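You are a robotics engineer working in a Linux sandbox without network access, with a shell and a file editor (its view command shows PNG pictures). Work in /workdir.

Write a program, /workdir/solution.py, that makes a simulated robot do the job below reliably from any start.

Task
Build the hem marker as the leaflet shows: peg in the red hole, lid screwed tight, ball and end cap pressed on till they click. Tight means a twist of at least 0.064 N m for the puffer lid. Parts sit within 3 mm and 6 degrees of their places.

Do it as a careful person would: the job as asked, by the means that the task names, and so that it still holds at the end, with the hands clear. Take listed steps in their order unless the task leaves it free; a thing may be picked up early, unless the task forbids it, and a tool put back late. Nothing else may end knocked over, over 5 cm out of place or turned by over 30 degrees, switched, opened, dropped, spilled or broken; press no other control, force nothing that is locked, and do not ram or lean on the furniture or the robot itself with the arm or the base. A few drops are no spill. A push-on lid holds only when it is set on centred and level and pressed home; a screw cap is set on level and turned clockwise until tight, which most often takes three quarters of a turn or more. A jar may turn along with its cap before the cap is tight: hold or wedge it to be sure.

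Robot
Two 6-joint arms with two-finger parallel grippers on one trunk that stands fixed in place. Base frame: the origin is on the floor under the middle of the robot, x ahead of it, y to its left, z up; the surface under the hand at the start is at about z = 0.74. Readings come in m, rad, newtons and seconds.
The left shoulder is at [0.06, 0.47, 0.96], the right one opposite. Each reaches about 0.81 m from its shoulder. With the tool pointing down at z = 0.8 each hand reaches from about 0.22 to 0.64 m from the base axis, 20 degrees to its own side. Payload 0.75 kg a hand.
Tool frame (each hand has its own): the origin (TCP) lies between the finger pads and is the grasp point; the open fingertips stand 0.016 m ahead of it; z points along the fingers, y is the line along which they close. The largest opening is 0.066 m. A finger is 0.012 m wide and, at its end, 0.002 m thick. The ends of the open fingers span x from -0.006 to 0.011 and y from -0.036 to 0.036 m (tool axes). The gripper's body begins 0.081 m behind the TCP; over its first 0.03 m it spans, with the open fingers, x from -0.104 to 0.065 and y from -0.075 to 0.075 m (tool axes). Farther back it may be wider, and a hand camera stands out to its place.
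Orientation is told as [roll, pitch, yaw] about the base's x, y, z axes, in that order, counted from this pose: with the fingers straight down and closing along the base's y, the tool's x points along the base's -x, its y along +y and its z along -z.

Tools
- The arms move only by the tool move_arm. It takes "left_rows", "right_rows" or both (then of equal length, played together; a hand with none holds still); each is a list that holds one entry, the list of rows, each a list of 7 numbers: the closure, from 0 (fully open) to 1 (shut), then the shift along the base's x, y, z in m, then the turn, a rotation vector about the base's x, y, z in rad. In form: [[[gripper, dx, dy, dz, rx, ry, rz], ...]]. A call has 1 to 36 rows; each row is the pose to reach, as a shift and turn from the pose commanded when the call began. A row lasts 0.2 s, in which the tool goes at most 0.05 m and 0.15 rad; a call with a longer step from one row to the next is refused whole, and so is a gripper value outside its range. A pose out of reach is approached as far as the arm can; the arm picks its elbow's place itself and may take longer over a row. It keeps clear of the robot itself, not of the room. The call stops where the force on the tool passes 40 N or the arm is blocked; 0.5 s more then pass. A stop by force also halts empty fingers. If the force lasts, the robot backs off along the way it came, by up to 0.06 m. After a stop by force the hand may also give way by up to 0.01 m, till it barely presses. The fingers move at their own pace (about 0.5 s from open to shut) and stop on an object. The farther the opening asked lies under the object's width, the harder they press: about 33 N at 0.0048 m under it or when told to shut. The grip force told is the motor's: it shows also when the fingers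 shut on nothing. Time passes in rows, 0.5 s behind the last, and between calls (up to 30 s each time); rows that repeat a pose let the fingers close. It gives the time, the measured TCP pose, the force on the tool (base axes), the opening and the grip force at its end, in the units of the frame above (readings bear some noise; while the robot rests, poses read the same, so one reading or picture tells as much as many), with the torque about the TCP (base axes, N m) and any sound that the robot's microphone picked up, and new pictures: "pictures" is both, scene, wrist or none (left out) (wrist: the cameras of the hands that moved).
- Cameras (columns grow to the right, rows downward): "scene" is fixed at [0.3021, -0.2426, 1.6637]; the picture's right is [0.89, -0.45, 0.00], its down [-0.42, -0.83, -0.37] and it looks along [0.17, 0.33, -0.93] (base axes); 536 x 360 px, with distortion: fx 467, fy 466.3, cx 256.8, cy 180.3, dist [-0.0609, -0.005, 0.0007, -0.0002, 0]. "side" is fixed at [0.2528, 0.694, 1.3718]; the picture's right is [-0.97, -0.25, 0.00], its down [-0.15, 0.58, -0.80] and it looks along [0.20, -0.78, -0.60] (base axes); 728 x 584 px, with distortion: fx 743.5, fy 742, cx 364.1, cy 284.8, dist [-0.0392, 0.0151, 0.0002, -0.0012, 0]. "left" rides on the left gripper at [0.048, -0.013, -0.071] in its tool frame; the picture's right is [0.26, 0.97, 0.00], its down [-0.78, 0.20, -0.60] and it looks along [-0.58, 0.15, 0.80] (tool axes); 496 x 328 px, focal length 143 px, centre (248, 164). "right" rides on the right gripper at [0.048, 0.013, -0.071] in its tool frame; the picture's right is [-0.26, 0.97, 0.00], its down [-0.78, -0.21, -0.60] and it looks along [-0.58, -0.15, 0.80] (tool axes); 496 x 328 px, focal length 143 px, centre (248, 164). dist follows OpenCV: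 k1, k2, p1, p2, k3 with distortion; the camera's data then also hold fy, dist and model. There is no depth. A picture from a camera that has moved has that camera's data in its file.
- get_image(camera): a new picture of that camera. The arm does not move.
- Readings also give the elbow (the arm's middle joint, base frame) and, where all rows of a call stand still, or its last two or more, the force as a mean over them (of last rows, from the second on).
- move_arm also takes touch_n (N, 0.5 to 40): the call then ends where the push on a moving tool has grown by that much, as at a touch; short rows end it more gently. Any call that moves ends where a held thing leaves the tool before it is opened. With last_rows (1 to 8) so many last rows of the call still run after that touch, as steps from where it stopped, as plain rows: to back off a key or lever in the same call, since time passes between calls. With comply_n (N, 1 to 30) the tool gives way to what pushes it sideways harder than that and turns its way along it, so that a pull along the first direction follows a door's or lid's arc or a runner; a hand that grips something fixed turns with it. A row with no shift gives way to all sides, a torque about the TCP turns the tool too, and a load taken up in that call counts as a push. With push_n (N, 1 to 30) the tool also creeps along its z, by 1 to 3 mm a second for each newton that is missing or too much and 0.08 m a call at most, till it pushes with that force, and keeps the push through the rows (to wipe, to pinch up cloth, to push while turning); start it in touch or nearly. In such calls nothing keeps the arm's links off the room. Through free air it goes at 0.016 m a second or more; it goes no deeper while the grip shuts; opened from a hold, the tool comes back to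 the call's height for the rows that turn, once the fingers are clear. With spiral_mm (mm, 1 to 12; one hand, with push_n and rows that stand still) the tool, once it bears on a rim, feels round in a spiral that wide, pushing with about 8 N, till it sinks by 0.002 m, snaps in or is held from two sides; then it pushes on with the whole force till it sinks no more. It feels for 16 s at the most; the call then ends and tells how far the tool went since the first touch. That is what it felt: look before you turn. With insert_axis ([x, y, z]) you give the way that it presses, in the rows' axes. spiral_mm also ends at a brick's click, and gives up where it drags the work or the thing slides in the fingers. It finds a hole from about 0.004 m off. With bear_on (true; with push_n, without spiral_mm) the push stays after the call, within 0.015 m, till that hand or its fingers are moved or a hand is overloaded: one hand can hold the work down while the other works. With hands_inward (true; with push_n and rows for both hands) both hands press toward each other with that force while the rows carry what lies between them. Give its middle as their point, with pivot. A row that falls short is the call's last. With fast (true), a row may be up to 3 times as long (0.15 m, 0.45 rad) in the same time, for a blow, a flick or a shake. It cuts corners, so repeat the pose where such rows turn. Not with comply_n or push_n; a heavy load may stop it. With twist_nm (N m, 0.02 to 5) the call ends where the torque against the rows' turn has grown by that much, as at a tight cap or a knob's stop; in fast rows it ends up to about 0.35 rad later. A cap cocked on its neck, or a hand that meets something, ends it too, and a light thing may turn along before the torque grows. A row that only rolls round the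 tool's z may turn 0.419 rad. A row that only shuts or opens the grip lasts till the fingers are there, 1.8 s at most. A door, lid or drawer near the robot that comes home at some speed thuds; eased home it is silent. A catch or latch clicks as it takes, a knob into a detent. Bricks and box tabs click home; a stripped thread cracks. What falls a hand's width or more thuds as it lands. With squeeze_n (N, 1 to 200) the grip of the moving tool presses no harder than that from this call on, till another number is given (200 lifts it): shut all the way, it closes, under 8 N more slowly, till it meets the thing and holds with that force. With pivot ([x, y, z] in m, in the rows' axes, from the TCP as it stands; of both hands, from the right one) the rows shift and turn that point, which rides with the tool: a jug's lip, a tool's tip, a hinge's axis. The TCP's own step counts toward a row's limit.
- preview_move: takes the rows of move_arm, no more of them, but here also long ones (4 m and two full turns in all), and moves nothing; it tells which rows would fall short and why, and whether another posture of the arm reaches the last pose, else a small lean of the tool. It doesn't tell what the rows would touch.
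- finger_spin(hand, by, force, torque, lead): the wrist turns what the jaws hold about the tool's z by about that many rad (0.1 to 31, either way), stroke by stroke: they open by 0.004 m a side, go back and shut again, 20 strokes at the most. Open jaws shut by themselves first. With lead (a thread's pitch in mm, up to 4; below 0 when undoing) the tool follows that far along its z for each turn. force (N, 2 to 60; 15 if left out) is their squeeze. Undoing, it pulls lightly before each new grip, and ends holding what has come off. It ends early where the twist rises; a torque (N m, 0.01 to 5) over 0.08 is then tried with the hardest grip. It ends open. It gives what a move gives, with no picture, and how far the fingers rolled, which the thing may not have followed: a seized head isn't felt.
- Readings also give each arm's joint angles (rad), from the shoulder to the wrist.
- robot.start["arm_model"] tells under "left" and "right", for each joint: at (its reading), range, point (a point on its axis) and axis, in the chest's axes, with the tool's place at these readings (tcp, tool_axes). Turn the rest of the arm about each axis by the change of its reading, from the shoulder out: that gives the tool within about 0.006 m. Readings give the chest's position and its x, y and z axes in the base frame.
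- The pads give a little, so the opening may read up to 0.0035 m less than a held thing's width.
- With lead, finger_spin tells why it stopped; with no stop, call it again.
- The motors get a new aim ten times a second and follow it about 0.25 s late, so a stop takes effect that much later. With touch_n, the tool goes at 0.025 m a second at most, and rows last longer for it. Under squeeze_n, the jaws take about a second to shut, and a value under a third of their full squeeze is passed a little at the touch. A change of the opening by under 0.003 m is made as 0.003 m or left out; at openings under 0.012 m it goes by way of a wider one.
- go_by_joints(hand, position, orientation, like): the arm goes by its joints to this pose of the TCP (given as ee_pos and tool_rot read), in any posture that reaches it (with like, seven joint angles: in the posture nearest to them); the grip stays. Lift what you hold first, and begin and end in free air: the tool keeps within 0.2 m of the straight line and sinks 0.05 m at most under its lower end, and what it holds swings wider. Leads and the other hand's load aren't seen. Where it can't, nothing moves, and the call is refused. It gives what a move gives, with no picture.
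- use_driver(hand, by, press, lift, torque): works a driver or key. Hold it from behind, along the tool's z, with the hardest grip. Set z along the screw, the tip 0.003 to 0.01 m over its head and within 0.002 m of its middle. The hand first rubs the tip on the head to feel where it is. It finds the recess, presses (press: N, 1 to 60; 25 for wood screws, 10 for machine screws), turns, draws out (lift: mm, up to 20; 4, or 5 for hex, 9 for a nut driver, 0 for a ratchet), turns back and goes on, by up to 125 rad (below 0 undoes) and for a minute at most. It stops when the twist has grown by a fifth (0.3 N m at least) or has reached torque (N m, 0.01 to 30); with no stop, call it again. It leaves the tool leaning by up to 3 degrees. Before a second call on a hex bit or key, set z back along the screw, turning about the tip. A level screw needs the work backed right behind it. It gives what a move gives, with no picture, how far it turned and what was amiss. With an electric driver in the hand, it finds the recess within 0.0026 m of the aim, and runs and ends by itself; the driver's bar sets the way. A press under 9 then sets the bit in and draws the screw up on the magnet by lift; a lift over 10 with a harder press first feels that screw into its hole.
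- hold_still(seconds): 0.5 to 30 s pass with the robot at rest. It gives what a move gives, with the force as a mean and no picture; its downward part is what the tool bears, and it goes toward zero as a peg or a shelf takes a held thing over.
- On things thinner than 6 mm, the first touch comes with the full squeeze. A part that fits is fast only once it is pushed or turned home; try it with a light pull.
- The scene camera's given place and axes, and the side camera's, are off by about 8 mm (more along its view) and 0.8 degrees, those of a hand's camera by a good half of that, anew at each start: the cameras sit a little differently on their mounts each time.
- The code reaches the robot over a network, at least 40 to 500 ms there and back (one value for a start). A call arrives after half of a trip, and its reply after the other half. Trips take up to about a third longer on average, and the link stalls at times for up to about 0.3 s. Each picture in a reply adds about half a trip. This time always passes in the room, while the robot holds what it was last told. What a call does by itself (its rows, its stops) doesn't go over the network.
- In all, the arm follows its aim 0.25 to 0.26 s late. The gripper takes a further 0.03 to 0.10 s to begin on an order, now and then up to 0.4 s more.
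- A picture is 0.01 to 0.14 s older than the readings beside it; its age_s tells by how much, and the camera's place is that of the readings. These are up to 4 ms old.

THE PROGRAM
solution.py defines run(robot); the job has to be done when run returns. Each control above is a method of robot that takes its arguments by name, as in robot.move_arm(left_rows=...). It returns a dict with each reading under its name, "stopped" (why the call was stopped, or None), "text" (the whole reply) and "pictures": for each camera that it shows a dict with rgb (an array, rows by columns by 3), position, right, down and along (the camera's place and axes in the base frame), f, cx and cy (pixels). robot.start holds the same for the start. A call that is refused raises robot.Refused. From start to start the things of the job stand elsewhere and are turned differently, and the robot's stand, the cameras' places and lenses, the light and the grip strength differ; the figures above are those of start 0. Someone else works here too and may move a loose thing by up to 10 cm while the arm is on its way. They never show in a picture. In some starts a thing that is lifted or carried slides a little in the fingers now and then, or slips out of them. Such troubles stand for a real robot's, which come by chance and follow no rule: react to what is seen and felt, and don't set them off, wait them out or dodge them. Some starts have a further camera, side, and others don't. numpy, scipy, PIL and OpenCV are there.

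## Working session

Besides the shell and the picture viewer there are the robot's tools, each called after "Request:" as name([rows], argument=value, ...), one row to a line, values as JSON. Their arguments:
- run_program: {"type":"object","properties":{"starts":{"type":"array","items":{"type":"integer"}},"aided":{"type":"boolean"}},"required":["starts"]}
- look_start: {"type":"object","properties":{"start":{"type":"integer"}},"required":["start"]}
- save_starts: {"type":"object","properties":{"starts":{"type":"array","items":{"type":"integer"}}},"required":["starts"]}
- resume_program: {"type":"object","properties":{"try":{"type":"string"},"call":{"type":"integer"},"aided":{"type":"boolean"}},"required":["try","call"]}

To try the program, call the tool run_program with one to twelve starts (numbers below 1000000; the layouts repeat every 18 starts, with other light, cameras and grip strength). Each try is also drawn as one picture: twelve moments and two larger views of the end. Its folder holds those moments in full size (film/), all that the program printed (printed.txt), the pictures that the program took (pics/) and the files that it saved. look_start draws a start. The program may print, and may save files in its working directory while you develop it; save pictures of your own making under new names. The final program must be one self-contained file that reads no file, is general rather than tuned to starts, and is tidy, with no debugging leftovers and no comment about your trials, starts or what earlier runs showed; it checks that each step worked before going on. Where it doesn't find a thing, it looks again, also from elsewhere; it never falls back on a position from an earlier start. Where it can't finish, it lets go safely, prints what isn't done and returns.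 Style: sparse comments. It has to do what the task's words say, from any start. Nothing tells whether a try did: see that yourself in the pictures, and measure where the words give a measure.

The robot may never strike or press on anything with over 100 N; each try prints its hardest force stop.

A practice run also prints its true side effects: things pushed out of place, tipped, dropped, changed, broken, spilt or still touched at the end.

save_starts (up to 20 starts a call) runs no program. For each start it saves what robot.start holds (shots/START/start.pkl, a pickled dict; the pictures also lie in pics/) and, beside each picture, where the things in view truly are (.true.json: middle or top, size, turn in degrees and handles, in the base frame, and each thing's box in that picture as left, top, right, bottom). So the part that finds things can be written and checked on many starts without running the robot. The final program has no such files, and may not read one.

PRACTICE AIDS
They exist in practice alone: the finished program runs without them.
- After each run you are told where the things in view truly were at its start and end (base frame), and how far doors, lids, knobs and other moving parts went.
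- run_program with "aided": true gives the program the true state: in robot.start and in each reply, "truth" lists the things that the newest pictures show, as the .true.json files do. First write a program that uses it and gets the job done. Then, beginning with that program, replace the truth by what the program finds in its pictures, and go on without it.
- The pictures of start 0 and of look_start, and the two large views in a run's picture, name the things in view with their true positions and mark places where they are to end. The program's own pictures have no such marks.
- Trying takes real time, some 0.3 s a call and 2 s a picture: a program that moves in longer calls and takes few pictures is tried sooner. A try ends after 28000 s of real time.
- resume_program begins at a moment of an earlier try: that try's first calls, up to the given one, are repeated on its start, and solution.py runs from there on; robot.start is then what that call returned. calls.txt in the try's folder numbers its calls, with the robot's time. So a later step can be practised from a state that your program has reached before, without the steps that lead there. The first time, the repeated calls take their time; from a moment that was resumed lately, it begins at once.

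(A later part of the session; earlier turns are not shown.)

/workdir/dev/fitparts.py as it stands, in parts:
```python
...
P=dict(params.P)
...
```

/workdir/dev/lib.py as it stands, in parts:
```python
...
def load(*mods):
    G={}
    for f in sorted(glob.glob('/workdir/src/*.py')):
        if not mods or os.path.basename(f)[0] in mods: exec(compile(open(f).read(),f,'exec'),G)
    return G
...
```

```bash
cd /workdir; cat dev/fitfinger.py dev/hands2.py dev/hull.py dev/lib.py dev/sheet.py dev/fitparts.py dev/build.py; python3 -c "
import pickle; P=pickle.load(open('dev/parts.pkl','rb')); print(P if not isinstance(P,dict) else {k:round(float(v),2) for k,v in P.items()})"
```

```text
from lib import *
G=load('a','c'); globals().update(G)
P=dict(k=0.11,zt=17.,ax=8.3,bx=-0.8,tt=2.,cx=2.3,cz=0.4,dx=-18.2,dz=-51.5,nx=-22.5,nz=-50.,ix=10.7,iz=-40.,ox=18.9,oz=-34.6,oy=24.,far=27.,my=22.,mz=-30.,
  kx=16.,kz=-47.,kr=9.,cx0=-19.2,cx1=19.1,cy=8.,h1=-12.,h2=0.,h3=12.,hz=-58.6,hr=1.2)
def finger(P,sg):
    p=type('p',(),P); y=lambda z:(17-z)*p.k; m=np.array([1,sg,1])*MM
    def sol(pts,**k): return Solid(np.array(pts)*m,'black',creases=False,**k)
    face=lambda *pts:[(x,y(z),z) for x,z in pts]
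    xm=lambda x0,z0,x1,z1:x0+(x1-x0)*(p.mz-z0)/(z1-z0)
    a=np.arange(16)*np.pi/8
    return [sol(face((p.bx,p.zt),(p.cx,p.cz),(p.dx,p.dz),(p.nx,p.nz))+[(p.bx,p.tt,p.zt),(p.dx,p.far,p.dz),(p.nx,p.far,p.nz),(xm(p.cx,p.cz,p.dx,p.dz),p.my,p.mz),(xm(p.bx,p.zt,p.nx,p.nz),p.my,p.mz)]),
      sol(face((p.ax,p.zt),(p.bx,p.zt),(p.ix,p.iz),(p.ox,p.oz))+[(p.ax,p.tt,p.zt),(p.bx,p.tt,p.zt),(p.ox,p.oy,p.oz),(p.ix,p.oy,p.iz)]),
      sol([(p.kx+p.kr*np.cos(t),yy if yy else y(p.kz+p.kr*np.sin(t)),p.kz+p.kr*np.sin(t)) for t in a for yy in (0,p.far)]),
      sol([(x,yy,z) for x in (p.cx0,p.cx1) for yy in (p.cy,p.far) for z in (p.dz,-82)])]
def holes(P,sg):
    p=type('p',(),P); m=np.array([1,sg,1])*MM
    return [Mark((circle(p.hr,0,12)[:,[0,2,1]]/MM+[x,p.cy-0.05,p.hz])*m,[0,-sg,0],'void') for x in (p.h1,p.h2,p.h3)]
make=lambda P:{'f1':finger(P,1),'f-1':finger(P,-1),'h1':holes(P,1),'h-1':holes(P,-1)}
def mount(h):
    s=1 if h=='left' else -1
    R=np.array([[0.256*s,-0.7757,-0.577],[0.9667,0.2054*s,0.1527*s],[0,-0.5968,0.8024]]); u,_,vt=np.linalg.svd(R)
    return frame([0.048,-0.0127*s,-0.0707],u@vt)
def cal(vs,X):
    hunt(vs,X,[.009]*3+[0]*3)
    for v in vs: v.bodies[0].fitted=v.bodies[1].fitted=False
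    a=hunt(vs,X,[.003,.003,.005]+[0]*3,6000)
    for v in vs: v.bodies[0].fitted=v.bodies[1].fitted=True
    o,c=fit(vs,[X],snaps=(3,3,2,2)); print('%.2f'%a,np.array([x.quality() for x in o[:4]]),end=' ')
if __name__=='__main__':
    P=pickle.load(open('/workdir/dev/finger.pkl','rb')) if len(sys.argv)>1 else {**P,'zt':16.5,'bx':-1.9,'ax':8.,'k':0.1,'nx':-24.6,'hr':1.0}; S=make(P); views=[]; free=[]
    def addv(p,h,w,X):
        v=View(p); v.camera=[X]; v.bodies=[Body(f'f{s}',S[f'f{s}'],[frame([0,s*w/2,0])],grow=0) for s in(1,-1)]+[Body(f'h{s}',S[f'h{s}'],[frame([0,s*w/2,0])]) for s in(1,-1)]; views.append(v); return v
    for run in('006_start5','006_start6'):
        for h in('left','right'):
            X=Pose(mount(h),2.7*MM,0.27*DEG); free.append(X); vs=[addv(p,h,o[h+'_width'],X) for t,c,p,o in pics(run,'finger') if c==h and o[h+'_width']>0.004]
            cal(vs[:3],X); print(run,h,gap(X.mean,X.T)/([MM]*3+[DEG]*3))
    for i in range(0,18):
        d=pickle.load(open(f'/workdir/shots/{i}/start.pkl','rb'))
        for h in('left','right'):
            X=Pose(mount(h),2.7*MM,0.27*DEG); free.append(X); vs=[addv(d['pictures'][h],h,d[h+'_width'],X)]; cal(vs,X)
    P0=dict(P); sig={n:3. for n in P}; sig['k']=0.03; sig['tt']=0.2; sig['zt']=0.3
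    for r in (4,4,3,3,2,2,1.5,1.5,1.5): m,sd=ba(G,views,free,P,list(P),make,r,sig,P0); print(r,round(m,3),end='; ')
    print({k:round(float(v),3 if k=='k' else 1) for k,v in P.items()}); pickle.dump(P,open('/workdir/dev/finger.pkl','wb'))
    g=np.array([gap(X.mean,X.T)/([MM]*3+[DEG]*3) for X in free]); print(g.mean(0),g.std(0))
    S=make(P)
    sheet([draw(G,views[k],s=1.5) for k in (0,3,7,21)],2,'/workdir/v/a.png')
from lib import *
from scipy.optimize import least_squares
G=load('a'); globals().update({k:v for k,v in G.items() if k[0]!='_'})
exec(open('base0.py').read()); exec(open('kin0.py').read())
D=pickle.load(open('hd.pkl','rb'))
def grav(K,q):
    R=np.eye(3); t=np.zeros(3); ax=[];pt=[]
    for i in range(6):
        ax.append(R@K.ax[i]); pt.append(R@K.pt[i]+t); Ri=rv(K.ax[i]*(q[i]-K.at[i])); t=t+R@(K.pt[i]-Ri@K.pt[i]); R=R@Ri
    p=R@K.p+t; Rt=R@K.R
    ms=[(1,0.8,pt[1]*0.3+pt[2]*0.7),(2,0.32,pt[2]*0.4+pt[3]*0.6),(3,0.41,(pt[3]+pt[4])/2),(4,0.11,pt[4]*0.6+pt[5]*0.4),(5,0.6,p+Rt@[-0.01,0,-0.1])]
    return np.array([sum(ax[j]@np.cross(c-pt[j],[0,0,-9.81*m]) for k,m,c in ms if k>=j) for j in range(6)])
for run in('005_start5','005_start6','005_start11'):
    st=pickle.load(open(f'/workdir/shots/{run.split("start")[1]}/start.pkl','rb'))
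    for h in('left','right'):
        K=Kin(st,h); d=[x for x in D if x[0]==run and x[1]==h]; g=[grav(K,x[2]) for x in d]
        def res(x,sg,raw=False):
            r=[]
            for (_,_,q,Tr,Tt,f),gi in zip(d,g):
                p,R=K.fk(q+x[:6]+x[6:12]*gi); T=nudge(frame(x[18:21],turn(x[21:24]))@frame(p-[0.06,0,0.96],R),x[12:18]); T[:3,3]+=[0.06,0,0.96]
                r.append(np.r_[Tt[:3,3]-T[:3,3],rotvec(Tt[:3,:3]@T[:3,:3].T)]/([MM]*3+[DEG]*3))
            if raw: return np.array(r)
            return np.r_[(np.array(r)/([0.3]*3+[0.1]*3)).ravel(),x/sg]
        print(run,h,len(d))
        for name,sg in(('off',[.05]*6+[1e-6]*6+[.001]*3+[.004]*3+[1e-6]*6),('off+flex',[.05]*6+[.02]*6+[.001]*3+[.004]*3+[1e-6]*6),('+base',[.05]*6+[.02]*6+[.001]*3+[.004]*3+[.003]*3+[.01]*3)):
            sg=np.array(sg); s=least_squares(res,np.zeros(24),args=(sg,),x_scale=sg,loss='soft_l1',f_scale=2); r=res(s.x,sg,True)
            print('  ',name,'rms',np.sqrt(np.median(r**2,0))*1.48,'off',(s.x[:6]*1e3).round(),'k',(s.x[6:12]*1e3).round(1),'tool',(s.x[12:18]*1e3).round(1),*(['base',(s.x[18:]*1e3).round(1)] if name=='+base' else []))
print(np.array(g)[:5])
from lib import *
import fitfinger as FF
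G=load('a','c','d'); globals().update({k:v for k,v in G.items() if k[0]!='_'})
PF=pickle.load(open('finger.pkl','rb')); SF=FF.make(PF)
def hull(pts): return Solid(np.array(pts)*MM,'black',creases=False)
def shape(s):
    return [hull([(x,y*w,z) for x in(-20,20) for y in(-1,1) for w,z in((75,-81),(75,-100),(36,-135))]), box(both(24),both(30),(-165,-110),'black',creases=False),
      box(both(28),both(28),(-225,-160),'black',creases=False),
      hull([(x,y,z) for y in(-25,25) for x,z in((-104,-97),(-62,-79),(-50,-110),(-92,-128))]), hull([(x,y,z) for y in(-14,14) for x,z in((-70,-100),(-20,-120),(-20,-145),(-70,-122))]),
      box((43,65),both(11,-14*s),(-90,-66),'black',creases=False), hull([(x,y-14*s*(x>30),z) for y in(-4,4) for x,z in((50,-76),(50,-86),(18,-90),(18,-100))])]
ims=[]
for i in range(18):
  d=pickle.load(open(f'/workdir/shots/{i}/start.pkl','rb')); v=View(d['pictures']['side'])
  for h,s in(('left',1),('right',-1)):
    T=read_pose(d,h); u=v.project([T],np.array([-0.02,0,-0.09])); r=0.17*v.f[0]/np.linalg.norm(T[:3,3]-v.told[:3,3])
    if (u<r*0.55).any() or (u>v.size-r*0.55).any(): continue
    H=Pose(T,8*MM,3*DEG); w=d[h+'_width']
    v.bodies=[Body('h',shape(s),[H])]+[Body('f',SF[f'f{k}'],[H,frame([0,k*w/2,0])]) for k in(1,-1)]
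    fit([v],[H],slides=(16,8),snaps=(5,3))
    ims.append(cv2.resize(draw(G,v,(u[0]-r,u[1]-r,u[0]+r,u[1]+r),s=400/2/r*1.0001,g=0.45),(400,400)))
sheet(ims[:12],4,'/workdir/v/a.png')
import sys,glob,pickle,json,os
sys.path.insert(0,'/workdir/dev')
from sheet import *
def load(*mods):
    G={}
    for f in sorted(glob.glob('/workdir/src/*.py')):
        if not mods or os.path.basename(f)[0] in mods: exec(compile(open(f).read(),f,'exec'),G)
    return G
np.set_printoptions(suppress=True, precision=2, linewidth=180)
def draw(G,view,box=None,s=3,g=0.6,targets=False,bodies=None):
    x0,y0,x1,y1=box or (0,0,*view.size)
    M=np.array([[s,0,-s*x0+(s-1)/2],[0,s,-s*y0+(s-1)/2]],float)
    im=gam(np.clip(cv2.warpAffine(view.rgb,M,(int((x1-x0)*s),int((y1-y0)*s)),flags=cv2.INTER_CUBIC),0,255),g).copy()
    for b in bodies or view.bodies:
        o=G['Outline'](view,b,spacing=2.0)
        for uv,r in zip(o.uv,o.rim):
            u,v=np.round(M@np.r_[uv,1]).astype(int)
            cv2.rectangle(im,(u,v),(u+(s>2),v+(s>2)),((255,0,255) if r else (255,255,0)) if b.fitted else (0,255,255),-1)
    return im
def ba(G,views,free,P,names,make,radius,sig=2.0,P0=None,noise=0.6):
    """make(P)->dict of shapes; body.name keys into it. one linearisation."""
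    S=make(P)
    for v in views:
        for b in v.bodies: b.shape=S[b.name]
    outs=[G['Outline'](v,b) for v in views for b in v.bodies if b.fitted]
    for o in outs: o.snap(radius)
    D=[]
    for n in names:
        S2=make({**P,n:P[n]+0.01}); D.append({k:[(p2.points-p1.points)/0.01 for p1,p2 in zip(S[k],S2[k])] for k in S})
    act={k:[j for j,d in enumerate(D) if any(np.abs(x).max()>0 for x in d[k])] for k in S}
    slot={p:6*k for k,p in enumerate(free)}; n0=6*len(free); N=n0+len(names)
    H=np.zeros((N,N)); b=np.zeros(N); tot=[]
    for p,k in slot.items():
        H[k:k+6,k:k+6]+=p.info; b[k:k+6]-=p.info@G['gap'](p.mean,p.T)
    for j,n in enumerate(names):
        s=sig[n] if isinstance(sig,dict) else sig
        H[n0+j,n0+j]+=1/s**2; b[n0+j]-=(P[n]-(P0 or P)[n])/s**2
    for o in outs:
        if not o.trust.any(): continue
        last=G['Pose'](np.eye(4),1,1); ch=o.body.chain; o.body.chain=ch+[last]
        miss,sl=o.equations(); o.body.chain=ch
        w=o.trust/(1+(miss/(0.6*radius))**2)**2/noise**2/(1+o.trust.sum()/200)
        tot.append(np.abs(miss[o.trust>0.3]))
        cols=[];J=[]
        for p,s in sl.items():
            if p in slot: cols+=range(slot[p],slot[p]+6); J.append(s)
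        g=sl[last][:,:3]; e=o.rows[:,12:14].astype(int); t=o.rows[:,14:15]
        for j in act[o.body.name]:
            dX=np.zeros((len(g),3))
            for k,d in enumerate(D[j][o.body.name]):
                i=o.piece==k; dX[i]=d[e[i,0]]*(1-t[i])+d[e[i,1]]*t[i]
            cols.append(n0+j); J.append((g*dX).sum(1)[:,None])
        J=np.hstack(J); H[np.ix_(cols,cols)]+=J.T@(J*w[:,None]); b[cols]-=J.T@(w*miss)
    Hi=np.linalg.inv(H); x=Hi@b
    for p,k in slot.items(): p.T=G['nudge'](p.T,x[k:k+6])
    for j,n in enumerate(names): P[n]+=x[n0+j]
    tot=np.concatenate(tot)
    return np.median(tot),dict(zip(names,np.sqrt(np.diag(Hi)[n0:])))
import pickle,sys,numpy as np,cv2
def pics(run,tag=None):
    L=pickle.load(open(f'/workdir/runs/{run}/log.pkl','rb')); out=[]
    for t,o in L:
        for c,p in o.get('pictures',{}).items():
            if tag is None or t==tag: out.append((t,c,p,o))
    return out
def sheet(ims,cols,name):
    h,w=ims[0].shape[:2]; rows=(len(ims)+cols-1)//cols
    W=np.zeros((rows*h,cols*w,3),np.uint8)
    for i,im in enumerate(ims): W[(i//cols)*h:(i//cols+1)*h,(i%cols)*w:(i%cols+1)*w]=im
    cv2.imwrite(name,W[...,::-1])
def crop(im,cx,cy,r,s):
    M=np.array([[s,0,s*(r-cx)],[0,s,s*(r-cy)]],float)
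    return cv2.warpAffine(im,M,(int(2*r*s),int(2*r*s)),flags=cv2.INTER_CUBIC)
def gam(im,g=0.6): return (255*(im/255.)**g).astype(np.uint8)
def plot(series,w=260,h=200):
    im=np.full((h,w,3),255,np.uint8); X=np.concatenate([np.asarray(s[0],float) for s in series]); Y=np.concatenate([np.asarray(s[1],float) for s in series])
    x0,x1,y0,y1=X.min(),X.max()+1e-9,Y.min(),Y.max()+1e-9
    for x,y,c,m in series:
        for a,b in zip(x,y):
            p=(int(35+(a-x0)/(x1-x0)*(w-42)),int(h-20-(b-y0)/(y1-y0)*(h-28)))
            cv2.circle(im,p,2,c,-1) if m=='o' else cv2.drawMarker(im,p,c,{'x':1,'s':4}[m],5)
    for t,p in((f'{y1:.3g}',(0,12)),(f'{y0:.3g}',(0,h-20)),(f'{x0:.3g}',(30,h-4)),(f'{x1:.3g}',(w-35,h-4))): cv2.putText(im,t,p,0,0.35,(0,0,0))
    cv2.rectangle(im,(0,0),(w-1,h-1),(150,150,150)); return im
from lib import *
import fitfinger as FF, params
from scipy.spatial.transform import Rotation as Rot
G=FF.G; globals().update({k:v for k,v in G.items() if k[0]!='_'})
PF=pickle.load(open('/workdir/dev/finger.pkl','rb')); SF=FF.make(PF)
P=dict(params.P)
if os.path.exists('/workdir/dev/parts.pkl'): P.update(pickle.load(open('/workdir/dev/parts.pkl','rb')))
make=lambda P:{**params.shapes(P,G),**SF}
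NM={'foot':'marker foot','rule':'marker rule','peg':'height peg','slider':'marker slider','puffer':'chalk puffer','cartridge':'chalk cartridge','lid':'puffer lid','ball':'puffer ball','cap':'end cap'}
MID={'foot':(0,0,20),'rule':(0,0,99),'peg':(0,0,21.5),'slider':(31.5,0,21),'puffer':(10.5,0,22),'cartridge':(0,0,22),'lid':(0,0,14.5),'ball':(0,0,25),'cap':(0,0,8)}
def truepose(n,t):
    R=turn([0,0,t['yaw']*DEG])
    if n=='rule': R=R@turn([-np.pi/2,0,0])
    if n=='ball': R=R@turn([np.pi/2,0,0]) if BALL>0 else R@turn([-np.pi/2,0,0])
    T=frame(np.array(t['centre'])-R@np.array(MID[n])*MM,R)
    if n not in('rule','ball'): T[2,3]=0.74
    return T
BALL=1
FIX=['f_bx','f_by','r_sl']
RADII=eval(os.environ.get('RADII','(6,6,5,4,3,2,2,1.5,1.5)'))
R0=np.diag([-1.,1,-1])
def tool(o,h): return frame(o[h+'_ee_pos'],Rot.from_euler('xyz',o[h+'_tool_rot']).as_matrix()@R0)
def fingers(w,ch,fitted=False,hol=False):
    return [Body(f'{k}{s}',SF[f'{k}{s}'],ch+[frame([0,s*w/2,0])],fitted,grow=0 if fitted else 1.0*MM) for k in('fh' if hol else 'f') for s in(1,-1)]
def calib(items,h):
    X=Pose(FF.mount(h),5*MM,0.3*DEG); vs=[]
    for p,w in items:
        v=View(p); v.camera=[X]; v.bodies=fingers(w,[],True,True); vs.append(v)
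    hunt(vs,X,[.01,.01,.015]+[0]*3,5000); FF.cal(vs,X); print(h,gap(X.mean,X.T)/([MM]*3+[DEG]*3)); return X
def setup(run,S):
    PP=pics(run); st=run.split('start')[1]
    T={}
    for t,c,p,o in PP:
        for x in o['truth']: T.setdefault(x['name'],x)
    poses={n:Pose(truepose(n,T[m]),1,1) for n,m in NM.items()}
    for n,p in poses.items():
        p.rest_on(0.5*MM,0.5*DEG)
        if n=='ball': p.loosen(0.6*MM,4*DEG)
    Xs={h:calib([(p,o[h+'_width']) for t,c,p,o in PP if c==h][1:16:5],h) for h in('left','right')}
    views=[]
    for t,c,p,o in PP:
        v=View(p); v.o=o; v.name=c; v.tag=t; v.run=run
        v.bodies=[Body(n,S[n],[poses[n]]) for n in NM]
        if c in Xs:
            v.H=Pose(tool(o,c),8*MM,4*DEG); v.camera=[v.H,Xs[c].T]; v.bodies+=fingers(o[c+'_width'],[v.H])
            for b in v.bodies[9:]: b.chain=b.chain
        else: v.H=Pose(v.told,10*MM,0.6*DEG); v.camera=[v.H]
        outs,_=fit([v],[v.H],slides=(24,12,6,3)); v.q={x.body.name:(x.quality(),x.weight.sum()) for x in outs}
        v.Q=sum(a*b for a,b in v.q.values())/sum(b for a,b in v.q.values())
        views.append(v)
    return views,poses
if __name__=='__main__':
    S=make(P); allv=[]; free=[]
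    for run in sys.argv[1:]:
        views,poses=setup(run,S); print(np.array([v.Q for v in views]))
        allv+=views; free+=list(poses.values())
    allv=[v for v in allv if v.Q>0.38]; free+=[v.H for v in allv]
    names=[n for n in P if n not in FIX]; P0=dict(P)
    for r in RADII: m,sd=ba(G,allv,free,P,names,make,r,4.0,P0); print(r,round(m,3),end='; ',flush=True)
    print(); print(' '.join(f'{n}={P[n]:.2f}({sd.get(n,0):.2f})' for n in P)); pickle.dump(P,open('/workdir/dev/parts.pkl','wb'))
    S=make(P)
    for v in allv:
        for b in v.bodies: b.shape=S[b.name]
    pickle.dump([(v.name,v.tag,v.o,v.H.mean,v.H.T,v.Q,v.run) for v in allv],open('/workdir/dev/hands.pkl','wb'))
    ims=[]
    for n,r in (('foot',80),('slider',55),('puffer',35),('peg',28),('lid',25),('ball',35),('cap',18),('cartridge',25),('rule',60)):
        vs=[v for v in allv if v.tag==NM[n] and v.run==sys.argv[1]]
        for v in (vs[1],vs[3]):
            b=[b for b in v.bodies if b.name==n][0]; u=v.project(b.chain,np.array(MID[n])*MM).round()
            ims.append(cv2.resize(draw(G,v,(u[0]-r,u[1]-r,u[0]+r,u[1]+r),s=300/2/r*1.0001,bodies=[b]),(300,300))[::-1,::-1])
    sheet(ims,6,'/workdir/v/a.png')
import glob,sys,os
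mods=sys.argv[1] if len(sys.argv)>1 else None
src=''.join(open(f).read() for f in sorted(glob.glob('/workdir/src/*.py')) if not mods or mods=='all' or os.path.basename(f)[0] in mods)
for extra in sys.argv[2:]: src+='\n\n'+open(extra).read()
open('/workdir/solution.py','w').write(src); print(src.count('\n'),'lines')
{'f_h0': 4.18, 'f_r': 14.82, 'f_ux': 60.18, 'f_uy': 40.18, 'f_h1': 14.06, 'f_sx': -20.06, 'f_ox': 14.87, 'f_oy': 11.03, 'f_ix': 9.96, 'f_iy': 5.95, 'f_h': 38.93, 'f_lx': 28.08, 'f_ly': -21.96, 'f_lw': 25.19, 'f_lh': 8.16, 'f_bx': 65.0, 'f_by': 45.0, 'r_w': 9.91, 'r_t': 5.78, 'r_l': 190.44, 'r_sr': 2.8, 'r_sl': 198.0, 'r_h0': 49.03, 'r_h1': 74.13, 'r_h2': 99.21, 'r_hr': 2.61, 'r_ring': 5.74, 'p_r': 7.71, 'p_h': 11.98, 'p_cr': 3.96, 'p_ch': 18.11, 'p_pr': 2.39, 'p_l': 42.32, 'p_tr': 1.36, 's_ox': 13.71, 's_oy': 9.62, 's_ix': 10.18, 's_iy': 6.14, 's_h': 41.39, 's_c': 58.17, 's_co': 18.17, 's_ci': 15.26, 's_ch': 19.33, 's_aw': 5.05, 's_a0': 0.25, 's_a1': 15.02, 'j_w': 14.78, 'j_h': 34.44, 'j_nr': 10.88, 'j_nh': 43.39, 'j_br': 8.22, 'j_x1': 35.89, 'j_y0': 3.33, 'j_y1': 10.78, 'j_z0': 25.53, 'j_z1': 30.14, 'c_r': 7.16, 'c_l': 43.37, 'c_tr': 5.27, 'c_th': 40.8, 'c_br': 5.9, 'c_bh': 1.97, 'l_r': 14.98, 'l_h': 18.34, 'l_sr': 3.12, 'l_sh': 27.97, 'b_r': 20.27, 'b_z': 31.2, 'b_l': 21.45, 'b_nr': 8.55, 'b_lr': 9.27, 'b_lh': 3.39, 'e_r': 10.66, 'e_h': 11.89, 'e_r1': 7.02, 'e_h1': 13.71, 'e_top': 14.53}
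```

View /workdir/start0/pics/000_scene.png

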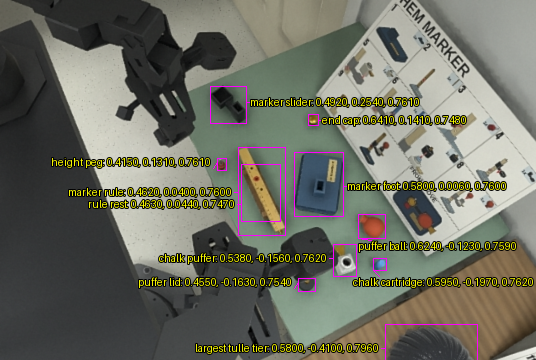

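View /workdir/start0/pics/000_side.png

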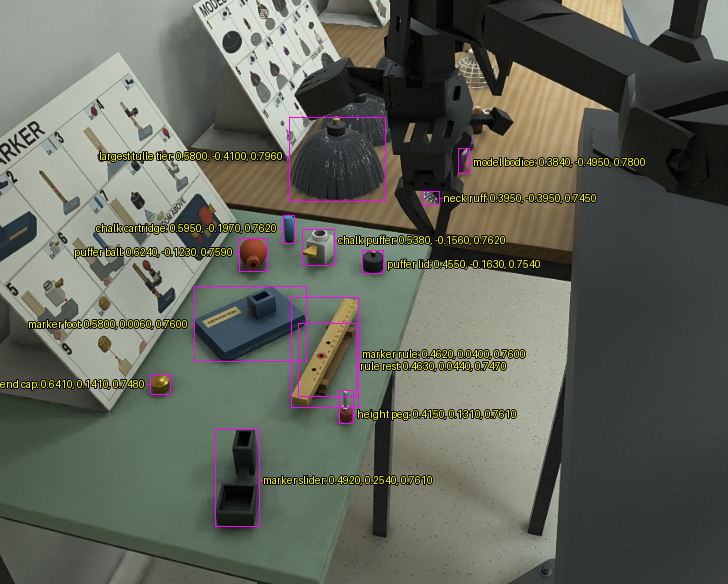

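```bash
cd /workdir/dev; cat topdown.py; python3 - <<'E'
import json,glob
NM={'foot':'marker foot','rule':'marker rule','peg':'height peg','slider':'marker slider','puffer':'chalk puffer','cartridge':'chalk cartridge','lid':'puffer lid','ball':'puffer ball','cap':'end cap'}
print(list(NM))
for i in range(18):
    T={}
    for f in glob.glob(f'/workdir/shots/{i}/**/*.true.json',recursive=True):
        d=json.load(open(f)); d=d if isinstance(d,list) else d.get('things',d)
        for x in d: T[x['name']]=x
    print(i,' | '.join(('%d,%d'%(T[m]['centre'][0]*1000,T[m]['centre'][1]*1000)+(',%d°'%T[m]['yaw'] if n in('foot','rule','slider','puffer','ball') else '')) if m in T else '-' for n,m in NM.items()))
print(T['marker foot'])
E
python3 topdown.py; ls /workdir/v /workdir/runs
```

```text
from lib import *
G=load('a','c'); globals().update({k:v for k,v in G.items() if k[0]!='_'})
ims=[]
xs=np.arange(0.85,0.2,-0.0025); ys=np.arange(0.55,-0.55,-0.0025)
X=np.stack(np.meshgrid(xs,ys,indexing='ij')+(np.full((len(xs),len(ys)),0.74),),-1)
for i in range(18):
    d=pickle.load(open(f'/workdir/shots/{i}/start.pkl','rb')); v=View(d['pictures']['scene'])
    uv=v.project([],X); im=sample(v.rgb,uv); im[(uv<0).any(-1)|(uv>v.size-1).any(-1)]=0; im=gam(im.clip(0,255),0.8).copy()
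    P=lambda x,y:(int((0.55-y)/0.0025),int((0.85-x)/0.0025))
    T={}
    for f in glob.glob(f'/workdir/shots/{i}/pics/*.true.json'):
        for t in json.load(open(f))['things']: T[t['name']]=t
    for n,t in T.items():
        cv2.putText(im,n.split()[-1][:3],P(*t['centre'][:2]),0,0.4,(255,255,0),1)
    for s in(1,-1): cv2.circle(im,P(0.06,0.47*s),int(0.56/0.0025),(255,0,255),1)
    cv2.putText(im,str(i),(5,20),0,0.7,(255,0,0),2); ims.append(im)
sheet(ims,4,'/workdir/v/a.png')
['foot', 'rule', 'peg', 'slider', 'puffer', 'cartridge', 'lid', 'ball', 'cap']
0 580,6,53° | 462,40,177° | 415,131 | 492,254,103° | 538,-156,80° | 595,-197 | 455,-163 | 624,-123,22° | 641,141
1 484,44,-60° | 324,97,-180° | 393,273 | 469,192,-35° | 421,-132,152° | 505,-85 | 514,-217 | 444,-213,160° | 355,-109
2 482,87,-107° | 327,2,-175° | 409,191 | 473,246,116° | 349,-185,-25° | 427,-226 | 543,-33 | 400,-98,49° | 497,-144
3 522,-13,-94° | 366,27,179° | 432,7 | 473,228,164° | 488,98,-81° | 424,75 | 462,-223 | 530,-140,-110° | 314,53
4 480,117,10° | 363,-16,-180° | 531,224 | 387,247,163° | 487,-183,120° | 452,-94 | 508,-106 | 501,-1,59° | 376,169
5 498,-63,-87° | 332,4,-179° | 359,172 | 408,91,-60° | 435,-257,35° | 399,-9 | 510,-265 | 513,-185,-165° | 523,67
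6 509,20,-89° | 362,46,179° | 402,140 | 483,233,-167° | 344,-221,168° | 489,132 | 380,-126 | 526,-122,154° | 546,169
7 479,70,178° | 334,-39,-168° | 507,279 | 400,206,-47° | 479,-211,85° | 396,-3 | 617,-208 | 409,-75,-12° | 528,-52
8 536,37,165° | 407,121,179° | 467,129 | 495,227,83° | 471,-169,1° | 451,-71 | 583,157 | 578,-108,-119° | 577,265
9 524,16,117° | 419,-41,-178° | 475,156 | 414,226,2° | 542,-161,-72° | 396,-181 | 365,76 | 436,-263,-51° | 582,208
10 521,-88,-88° | 332,-98,-180° | 478,56 | 447,165,95° | 538,89,65° | 417,2 | 404,-44 | 392,-219,-27° | 424,-154
11 466,98,72° | 348,21,-172° | 561,136 | 390,238,-81° | 341,-195,170° | 559,-189 | 532,-34 | 434,-163,59° | 523,-142
12 541,113,11° | 429,126,-179° | 354,152 | 538,219,-20° | 542,-56,125° | 418,-163 | 439,-75 | 587,-148,-94° | 597,287
13 466,-92,-85° | 335,-69,173° | 355,159 | 462,184,11° | 371,-216,-51° | 511,-244 | 454,-213 | 376,-305,130° | 393,17
14 456,-64,92° | 350,-91,-172° | 368,-230 | 397,77,-85° | 508,-275,52° | 433,-315 | 507,-194 | 623,-335,-30° | 490,102
15 570,53,-85° | 432,55,167° | 593,-80 | 543,189,177° | 431,294,-73° | 364,-110 | 404,212 | 460,-93,150° | 593,301
16 545,-114,-66° | 407,-77,178° | 423,102 | 527,102,133° | 453,-306,-80° | 452,-85 | 571,-258 | 645,-313,156° | 457,-1
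17 523,70,-94° | 404,174,153° | 370,322 | 559,304,61° | 573,-135,95° | 535,-76 | 474,-68 | 397,-35,140° | 570,206
{'name': 'marker foot', 'centre': [0.523, 0.07, 0.76], 'size': [0.13, 0.09, 0.04], 'yaw': -94.0, 'tilt': 0, 'foot_top_z': [0.74, 0.78], 'box': [141, 143, 196, 174]}
/workdir/runs:
002_start3
003_start0
004_start0
005_start11
005_start5
005_start6
006_start5
006_start6
007_start0
007_start1
007_start2
007_start4
008_start1
008_start4
009_start1
010_start1
011_start1
011_start4

/workdir/v:
a.png
leaf.png
scenes0.png
scenes1.png
sides.png
```

View /workdir/v/a.png

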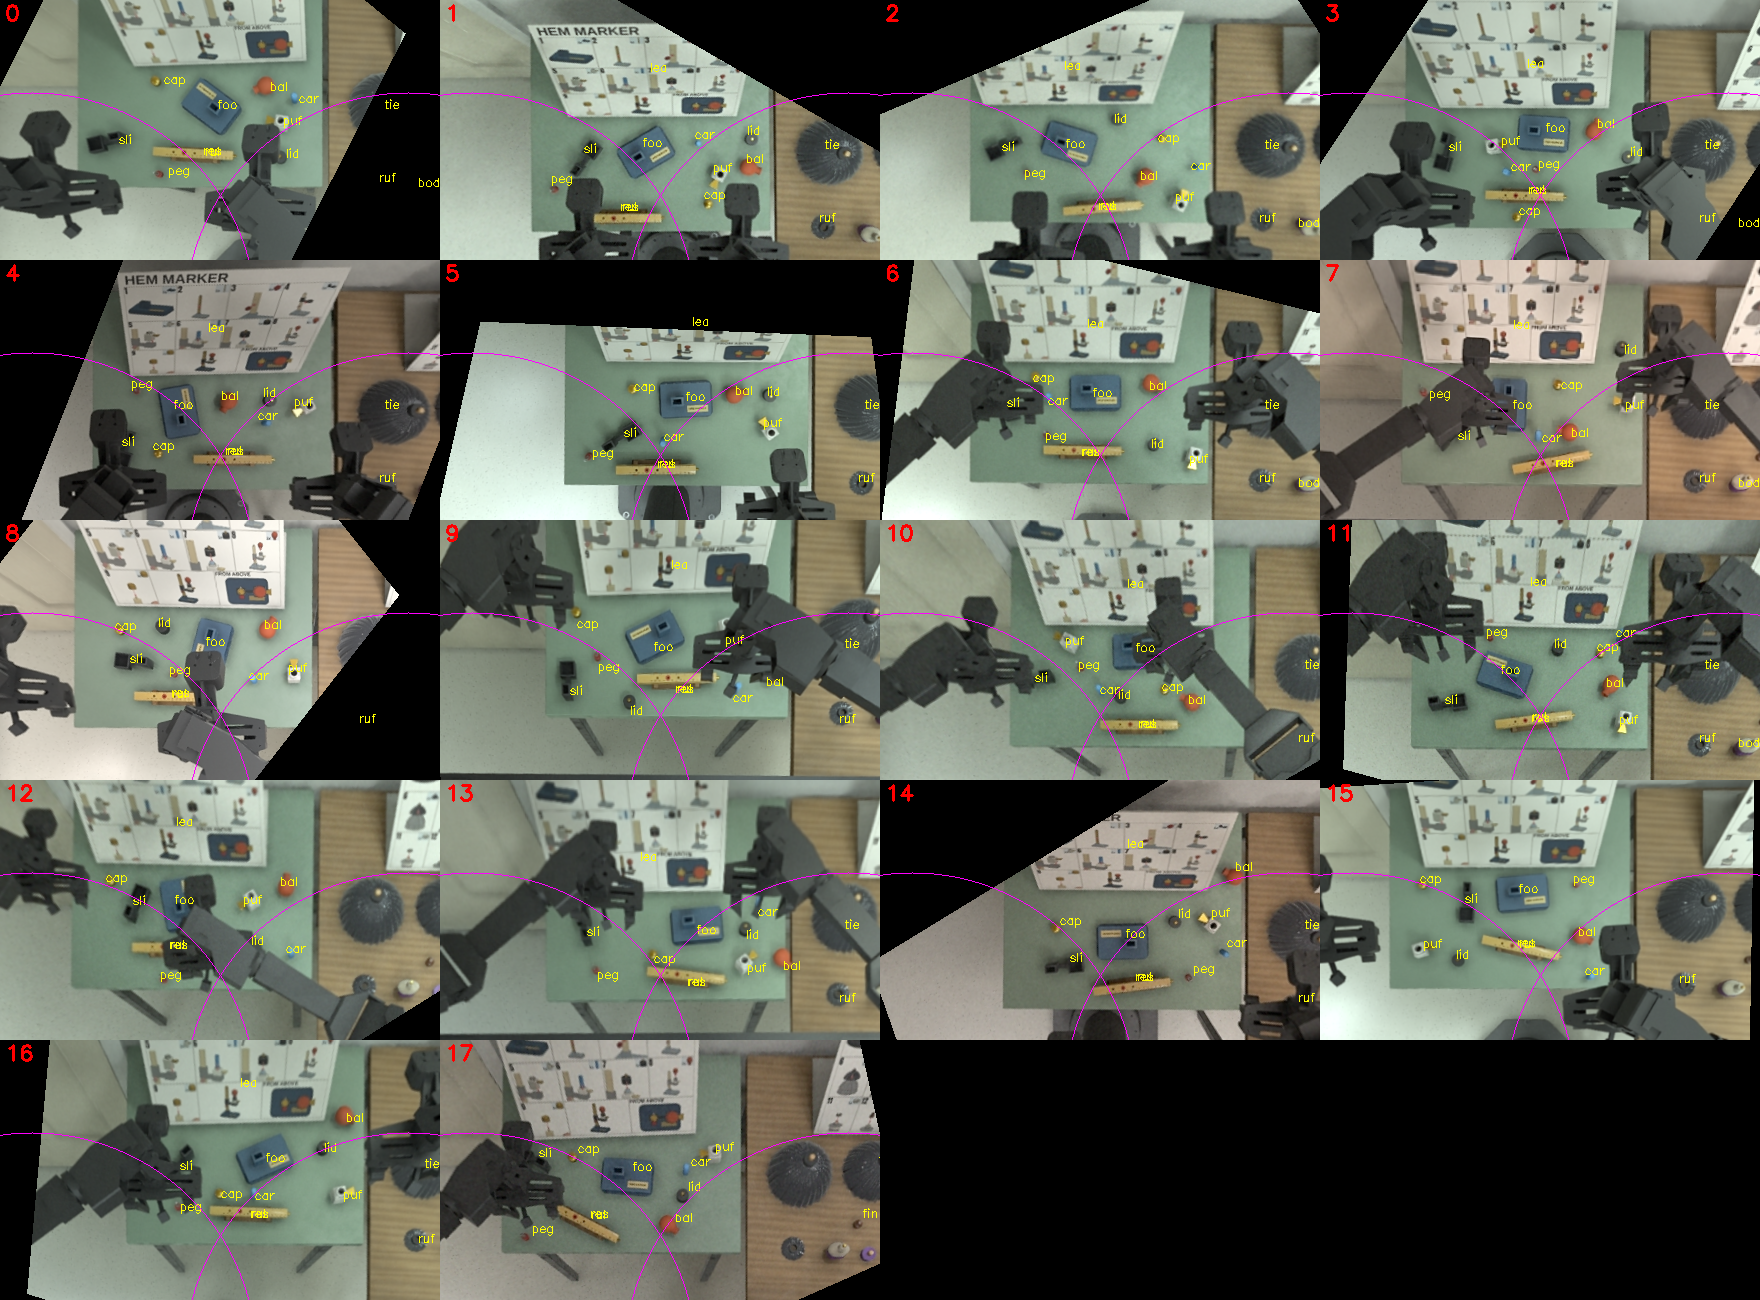

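View /workdir/v/leaf.png

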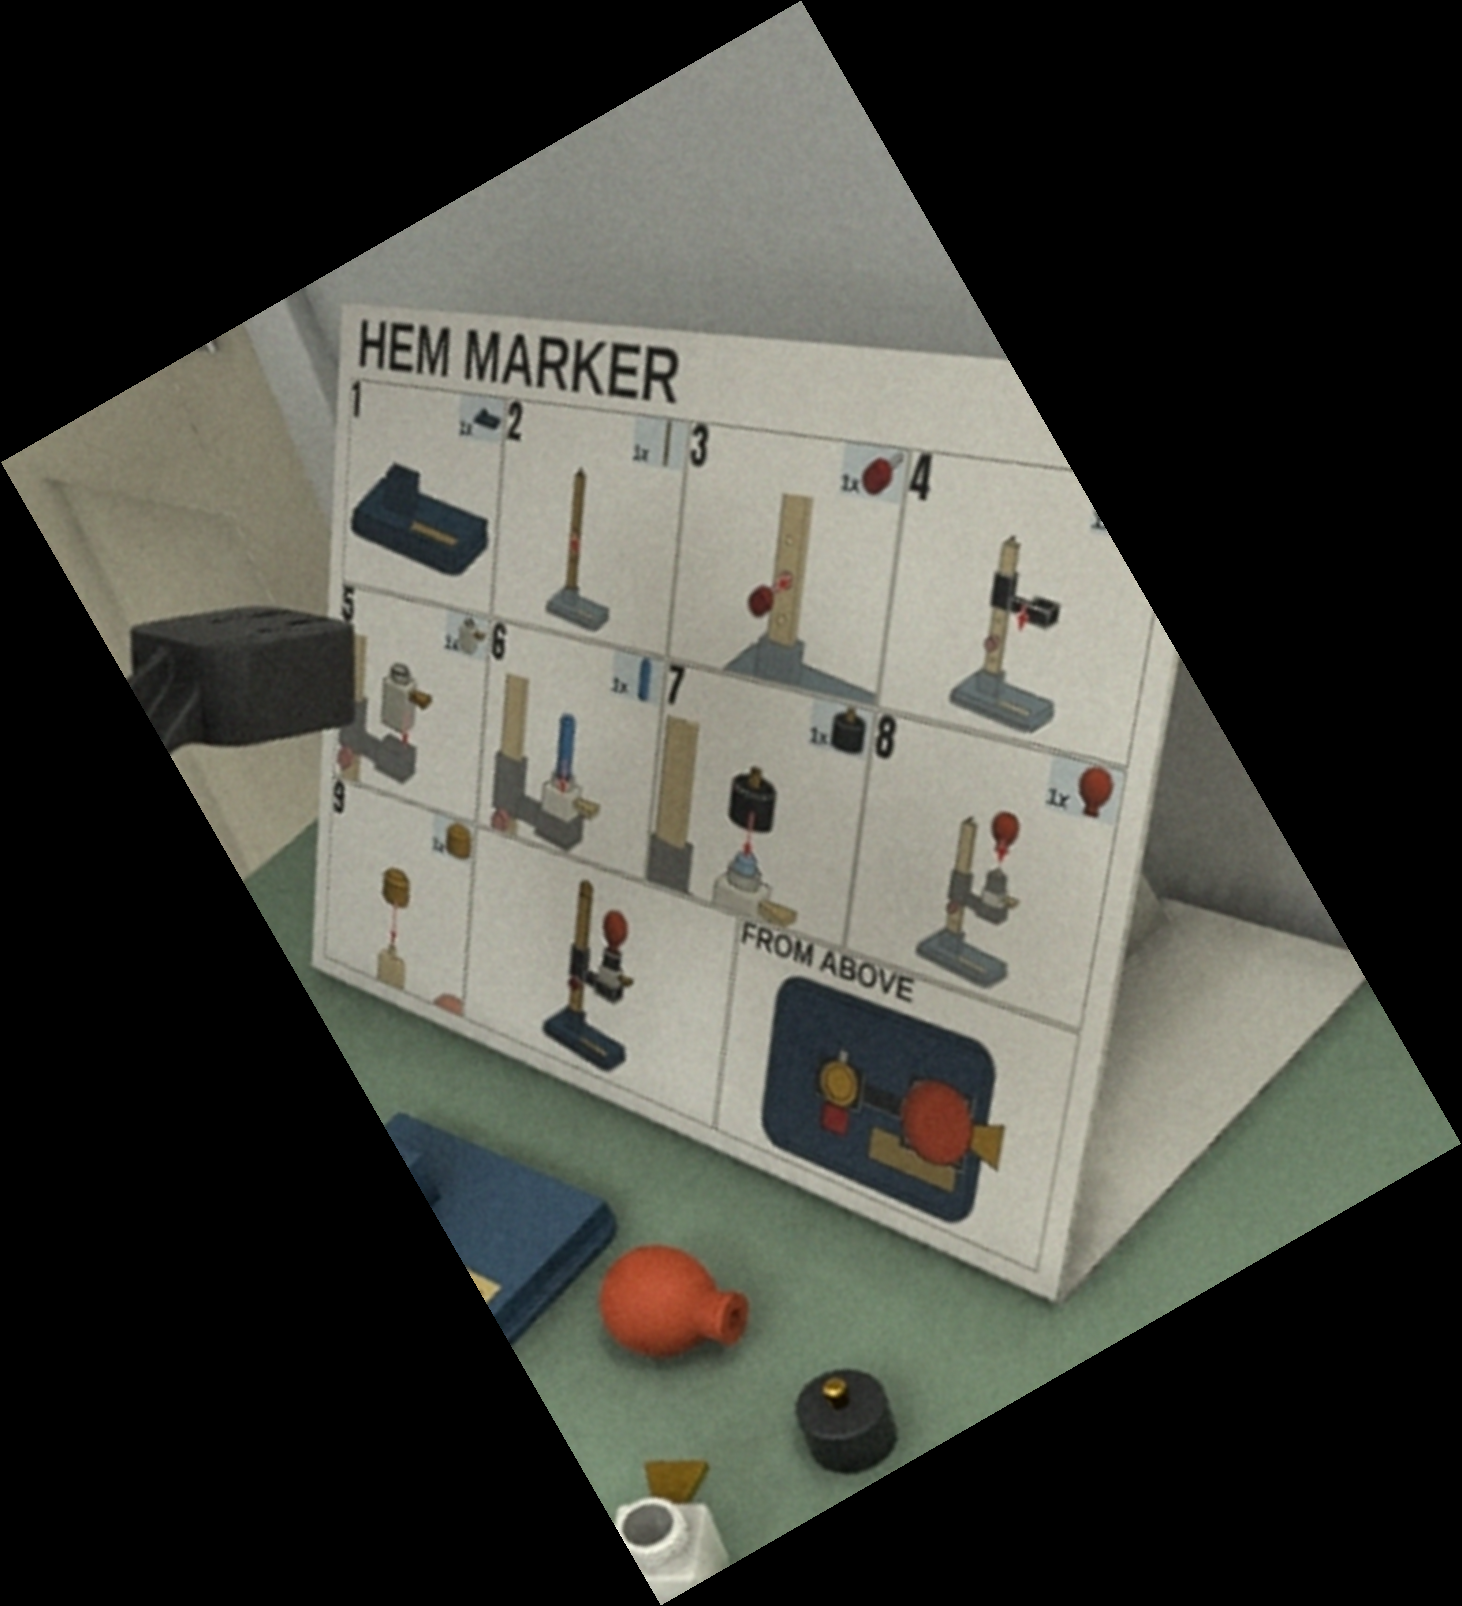

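```bash
cd /workdir/dev; df -h /workdir | tail -1; nproc; free -m | head -2; python3 - <<'E'
import json,glob,pickle
for i in range(18):
    T={}
    for f in glob.glob(f'/workdir/shots/{i}/pics/*.true.json'):
        for x in json.load(open(f))['things']: T[x['name']]=x
    l=[x for n,x in T.items() if 'leaf' in n]
    print(i,[(x['name'][:8],x['centre'],x['size'],x['yaw']) for x in l], [ (x['centre'],x['yaw']) for n,x in T.items() if 'rest' in n], T['marker rule']['centre'])
print(l, T['rule rest'])
d=pickle.load(open('/workdir/shots/3/start.pkl','rb')); print(d.keys()); print(d['text'][:300]); print({k:v for k,v in d['pictures']['left'].items() if k!='rgb'})
E
ls /workdir/runs/005_start5 /workdir/runs/005_start5/pics | head -20; head -5 /workdir/runs/005_start5/calls.txt | cut -c1-200
```

```text
/dev/vda        252G  1.8G   80G   3% /
2
               total        used        free      shared  buff/cache   available
Mem:            3984         261        3819          13          55        3722
0 [] [([0.463, 0.044, 0.747], -93.0)] [0.462, 0.04, 0.76]
1 [('hem mark', [0.67, 0.027, 0.873], [0.42, 0.193, 0.265], -90.0)] [([0.324, 0.101, 0.747], -90.0)] [0.324, 0.097, 0.76]
2 [('hem mark', [0.677, 0.091, 0.873], [0.42, 0.193, 0.265], -89.0)] [([0.327, 0.006, 0.747], -85.0)] [0.327, 0.002, 0.76]
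3 [('hem mark', [0.682, 0.035, 0.873], [0.42, 0.193, 0.265], -90.0)] [([0.366, 0.031, 0.747], -91.0)] [0.366, 0.027, 0.76]
4 [('hem mark', [0.67, 0.032, 0.873], [0.42, 0.193, 0.265], -89.0)] [([0.363, -0.012, 0.747], -90.0)] [0.363, -0.016, 0.76]
5 [('hem mark', [0.686, -0.079, 0.873], [0.42, 0.193, 0.265], -90.0)] [([0.332, 0.008, 0.747], -89.0)] [0.332, 0.004, 0.76]
6 [('hem mark', [0.682, 0.035, 0.873], [0.42, 0.193, 0.265], -90.0)] [([0.362, 0.05, 0.747], -91.0)] [0.362, 0.046, 0.76]
7 [('hem mark', [0.678, 0.069, 0.873], [0.42, 0.193, 0.265], -90.0)] [([0.333, -0.035, 0.747], -78.0)] [0.334, -0.039, 0.76]
8 [] [([0.408, 0.125, 0.747], -91.0)] [0.407, 0.121, 0.76]
9 [('hem mark', [0.728, -0.025, 0.873], [0.42, 0.193, 0.265], -88.0)] [([0.419, -0.037, 0.747], -88.0)] [0.419, -0.041, 0.76]
10 [('hem mark', [0.682, -0.065, 0.873], [0.42, 0.193, 0.265], -90.0)] [([0.332, -0.094, 0.747], -90.0)] [0.332, -0.098, 0.76]
11 [('hem mark', [0.686, 0.026, 0.873], [0.42, 0.193, 0.265], -91.0)] [([0.347, 0.025, 0.747], -82.0)] [0.348, 0.021, 0.76]
12 [('hem mark', [0.737, 0.111, 0.873], [0.42, 0.193, 0.265], -91.0)] [([0.429, 0.13, 0.747], -89.0)] [0.429, 0.126, 0.76]
13 [('hem mark', [0.648, 0.052, 0.873], [0.42, 0.193, 0.265], -90.0)] [([0.336, -0.065, 0.747], -97.0)] [0.335, -0.069, 0.76]
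14 [('hem mark', [0.682, -0.065, 0.873], [0.42, 0.193, 0.265], -90.0)] [([0.35, -0.087, 0.747], -82.0)] [0.35, -0.091, 0.76]
15 [] [([0.433, 0.059, 0.747], -103.0)] [0.432, 0.055, 0.76]
16 [('hem mark', [0.733, -0.049, 0.873], [0.42, 0.193, 0.265], -88.0)] [([0.407, -0.073, 0.747], -92.0)] [0.407, -0.077, 0.76]
17 [] [([0.406, 0.177, 0.747], -117.0)] [0.404, 0.174, 0.76]
[] {'name': 'rule rest', 'centre': [0.406, 0.177, 0.747], 'size': [0.12, 0.036, 0.014], 'yaw': -117.0, 'tilt': 0, 'foot_top_z': [0.74, 0.754], 'box': [189, 91, 242, 139]}
dict_keys(['stopped', 'text', 'clock', 'left_ee_pos', 'left_tool_rot', 'left_wrist_force', 'left_wrist_torque', 'left_width', 'left_grasp_force', 'left_joint angles', 'left_elbow', 'right_ee_pos', 'right_tool_rot', 'right_wrist_force', 'right_wrist_torque', 'right_width', 'right_grasp_force', 'right_joint angles', 'right_elbow', 'chest position', 'chest axes', 'pictures', 'arm_model'])
clock: 0.0
left_ee_pos: [0.3334, 0.1188, 1.0518]
left_tool_rot: [0.018, 0.014, -0.001]
left_wrist_force: [-0.1, 0.4, -1.3]
left_wrist_torque: [0.02, 0.01, 0.0]
left_width: 0.066
left_grasp_force: 0.1
left_joint angles: [0.909, 0.319, 0.0, 1.168, 0.002, 1.679, 0.906]
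left_elbow: [0.1531, 0.3511, 1.22
{'position': array([0.2857, 0.1051, 1.1227]), 'right': array([-0.2521,  0.9675,  0.0214]), 'down': array([0.7846, 0.1914, 0.5897]), 'along': array([ 0.5664,  0.1655, -0.8074]), 'f': 143.2, 'cx': 248.0, 'cy': 164.0, 'age_s': 0.084}
/workdir/runs/005_start5:
calls.txt
film
film.png
log.pkl
pics
printed.txt
solution.py

/workdir/runs/005_start5/pics:
000_left.json
000_left.png
000_right.json
000_right.png
000_scene.json
000_scene.png
000_side.json
000_side.png
003_scene.json
003_scene.png
1 2.5 s move_arm
2 4.6 s move_arm
3 4.8 s get_image
4 5.1 s get_image
5 8.8 s move_arm
```

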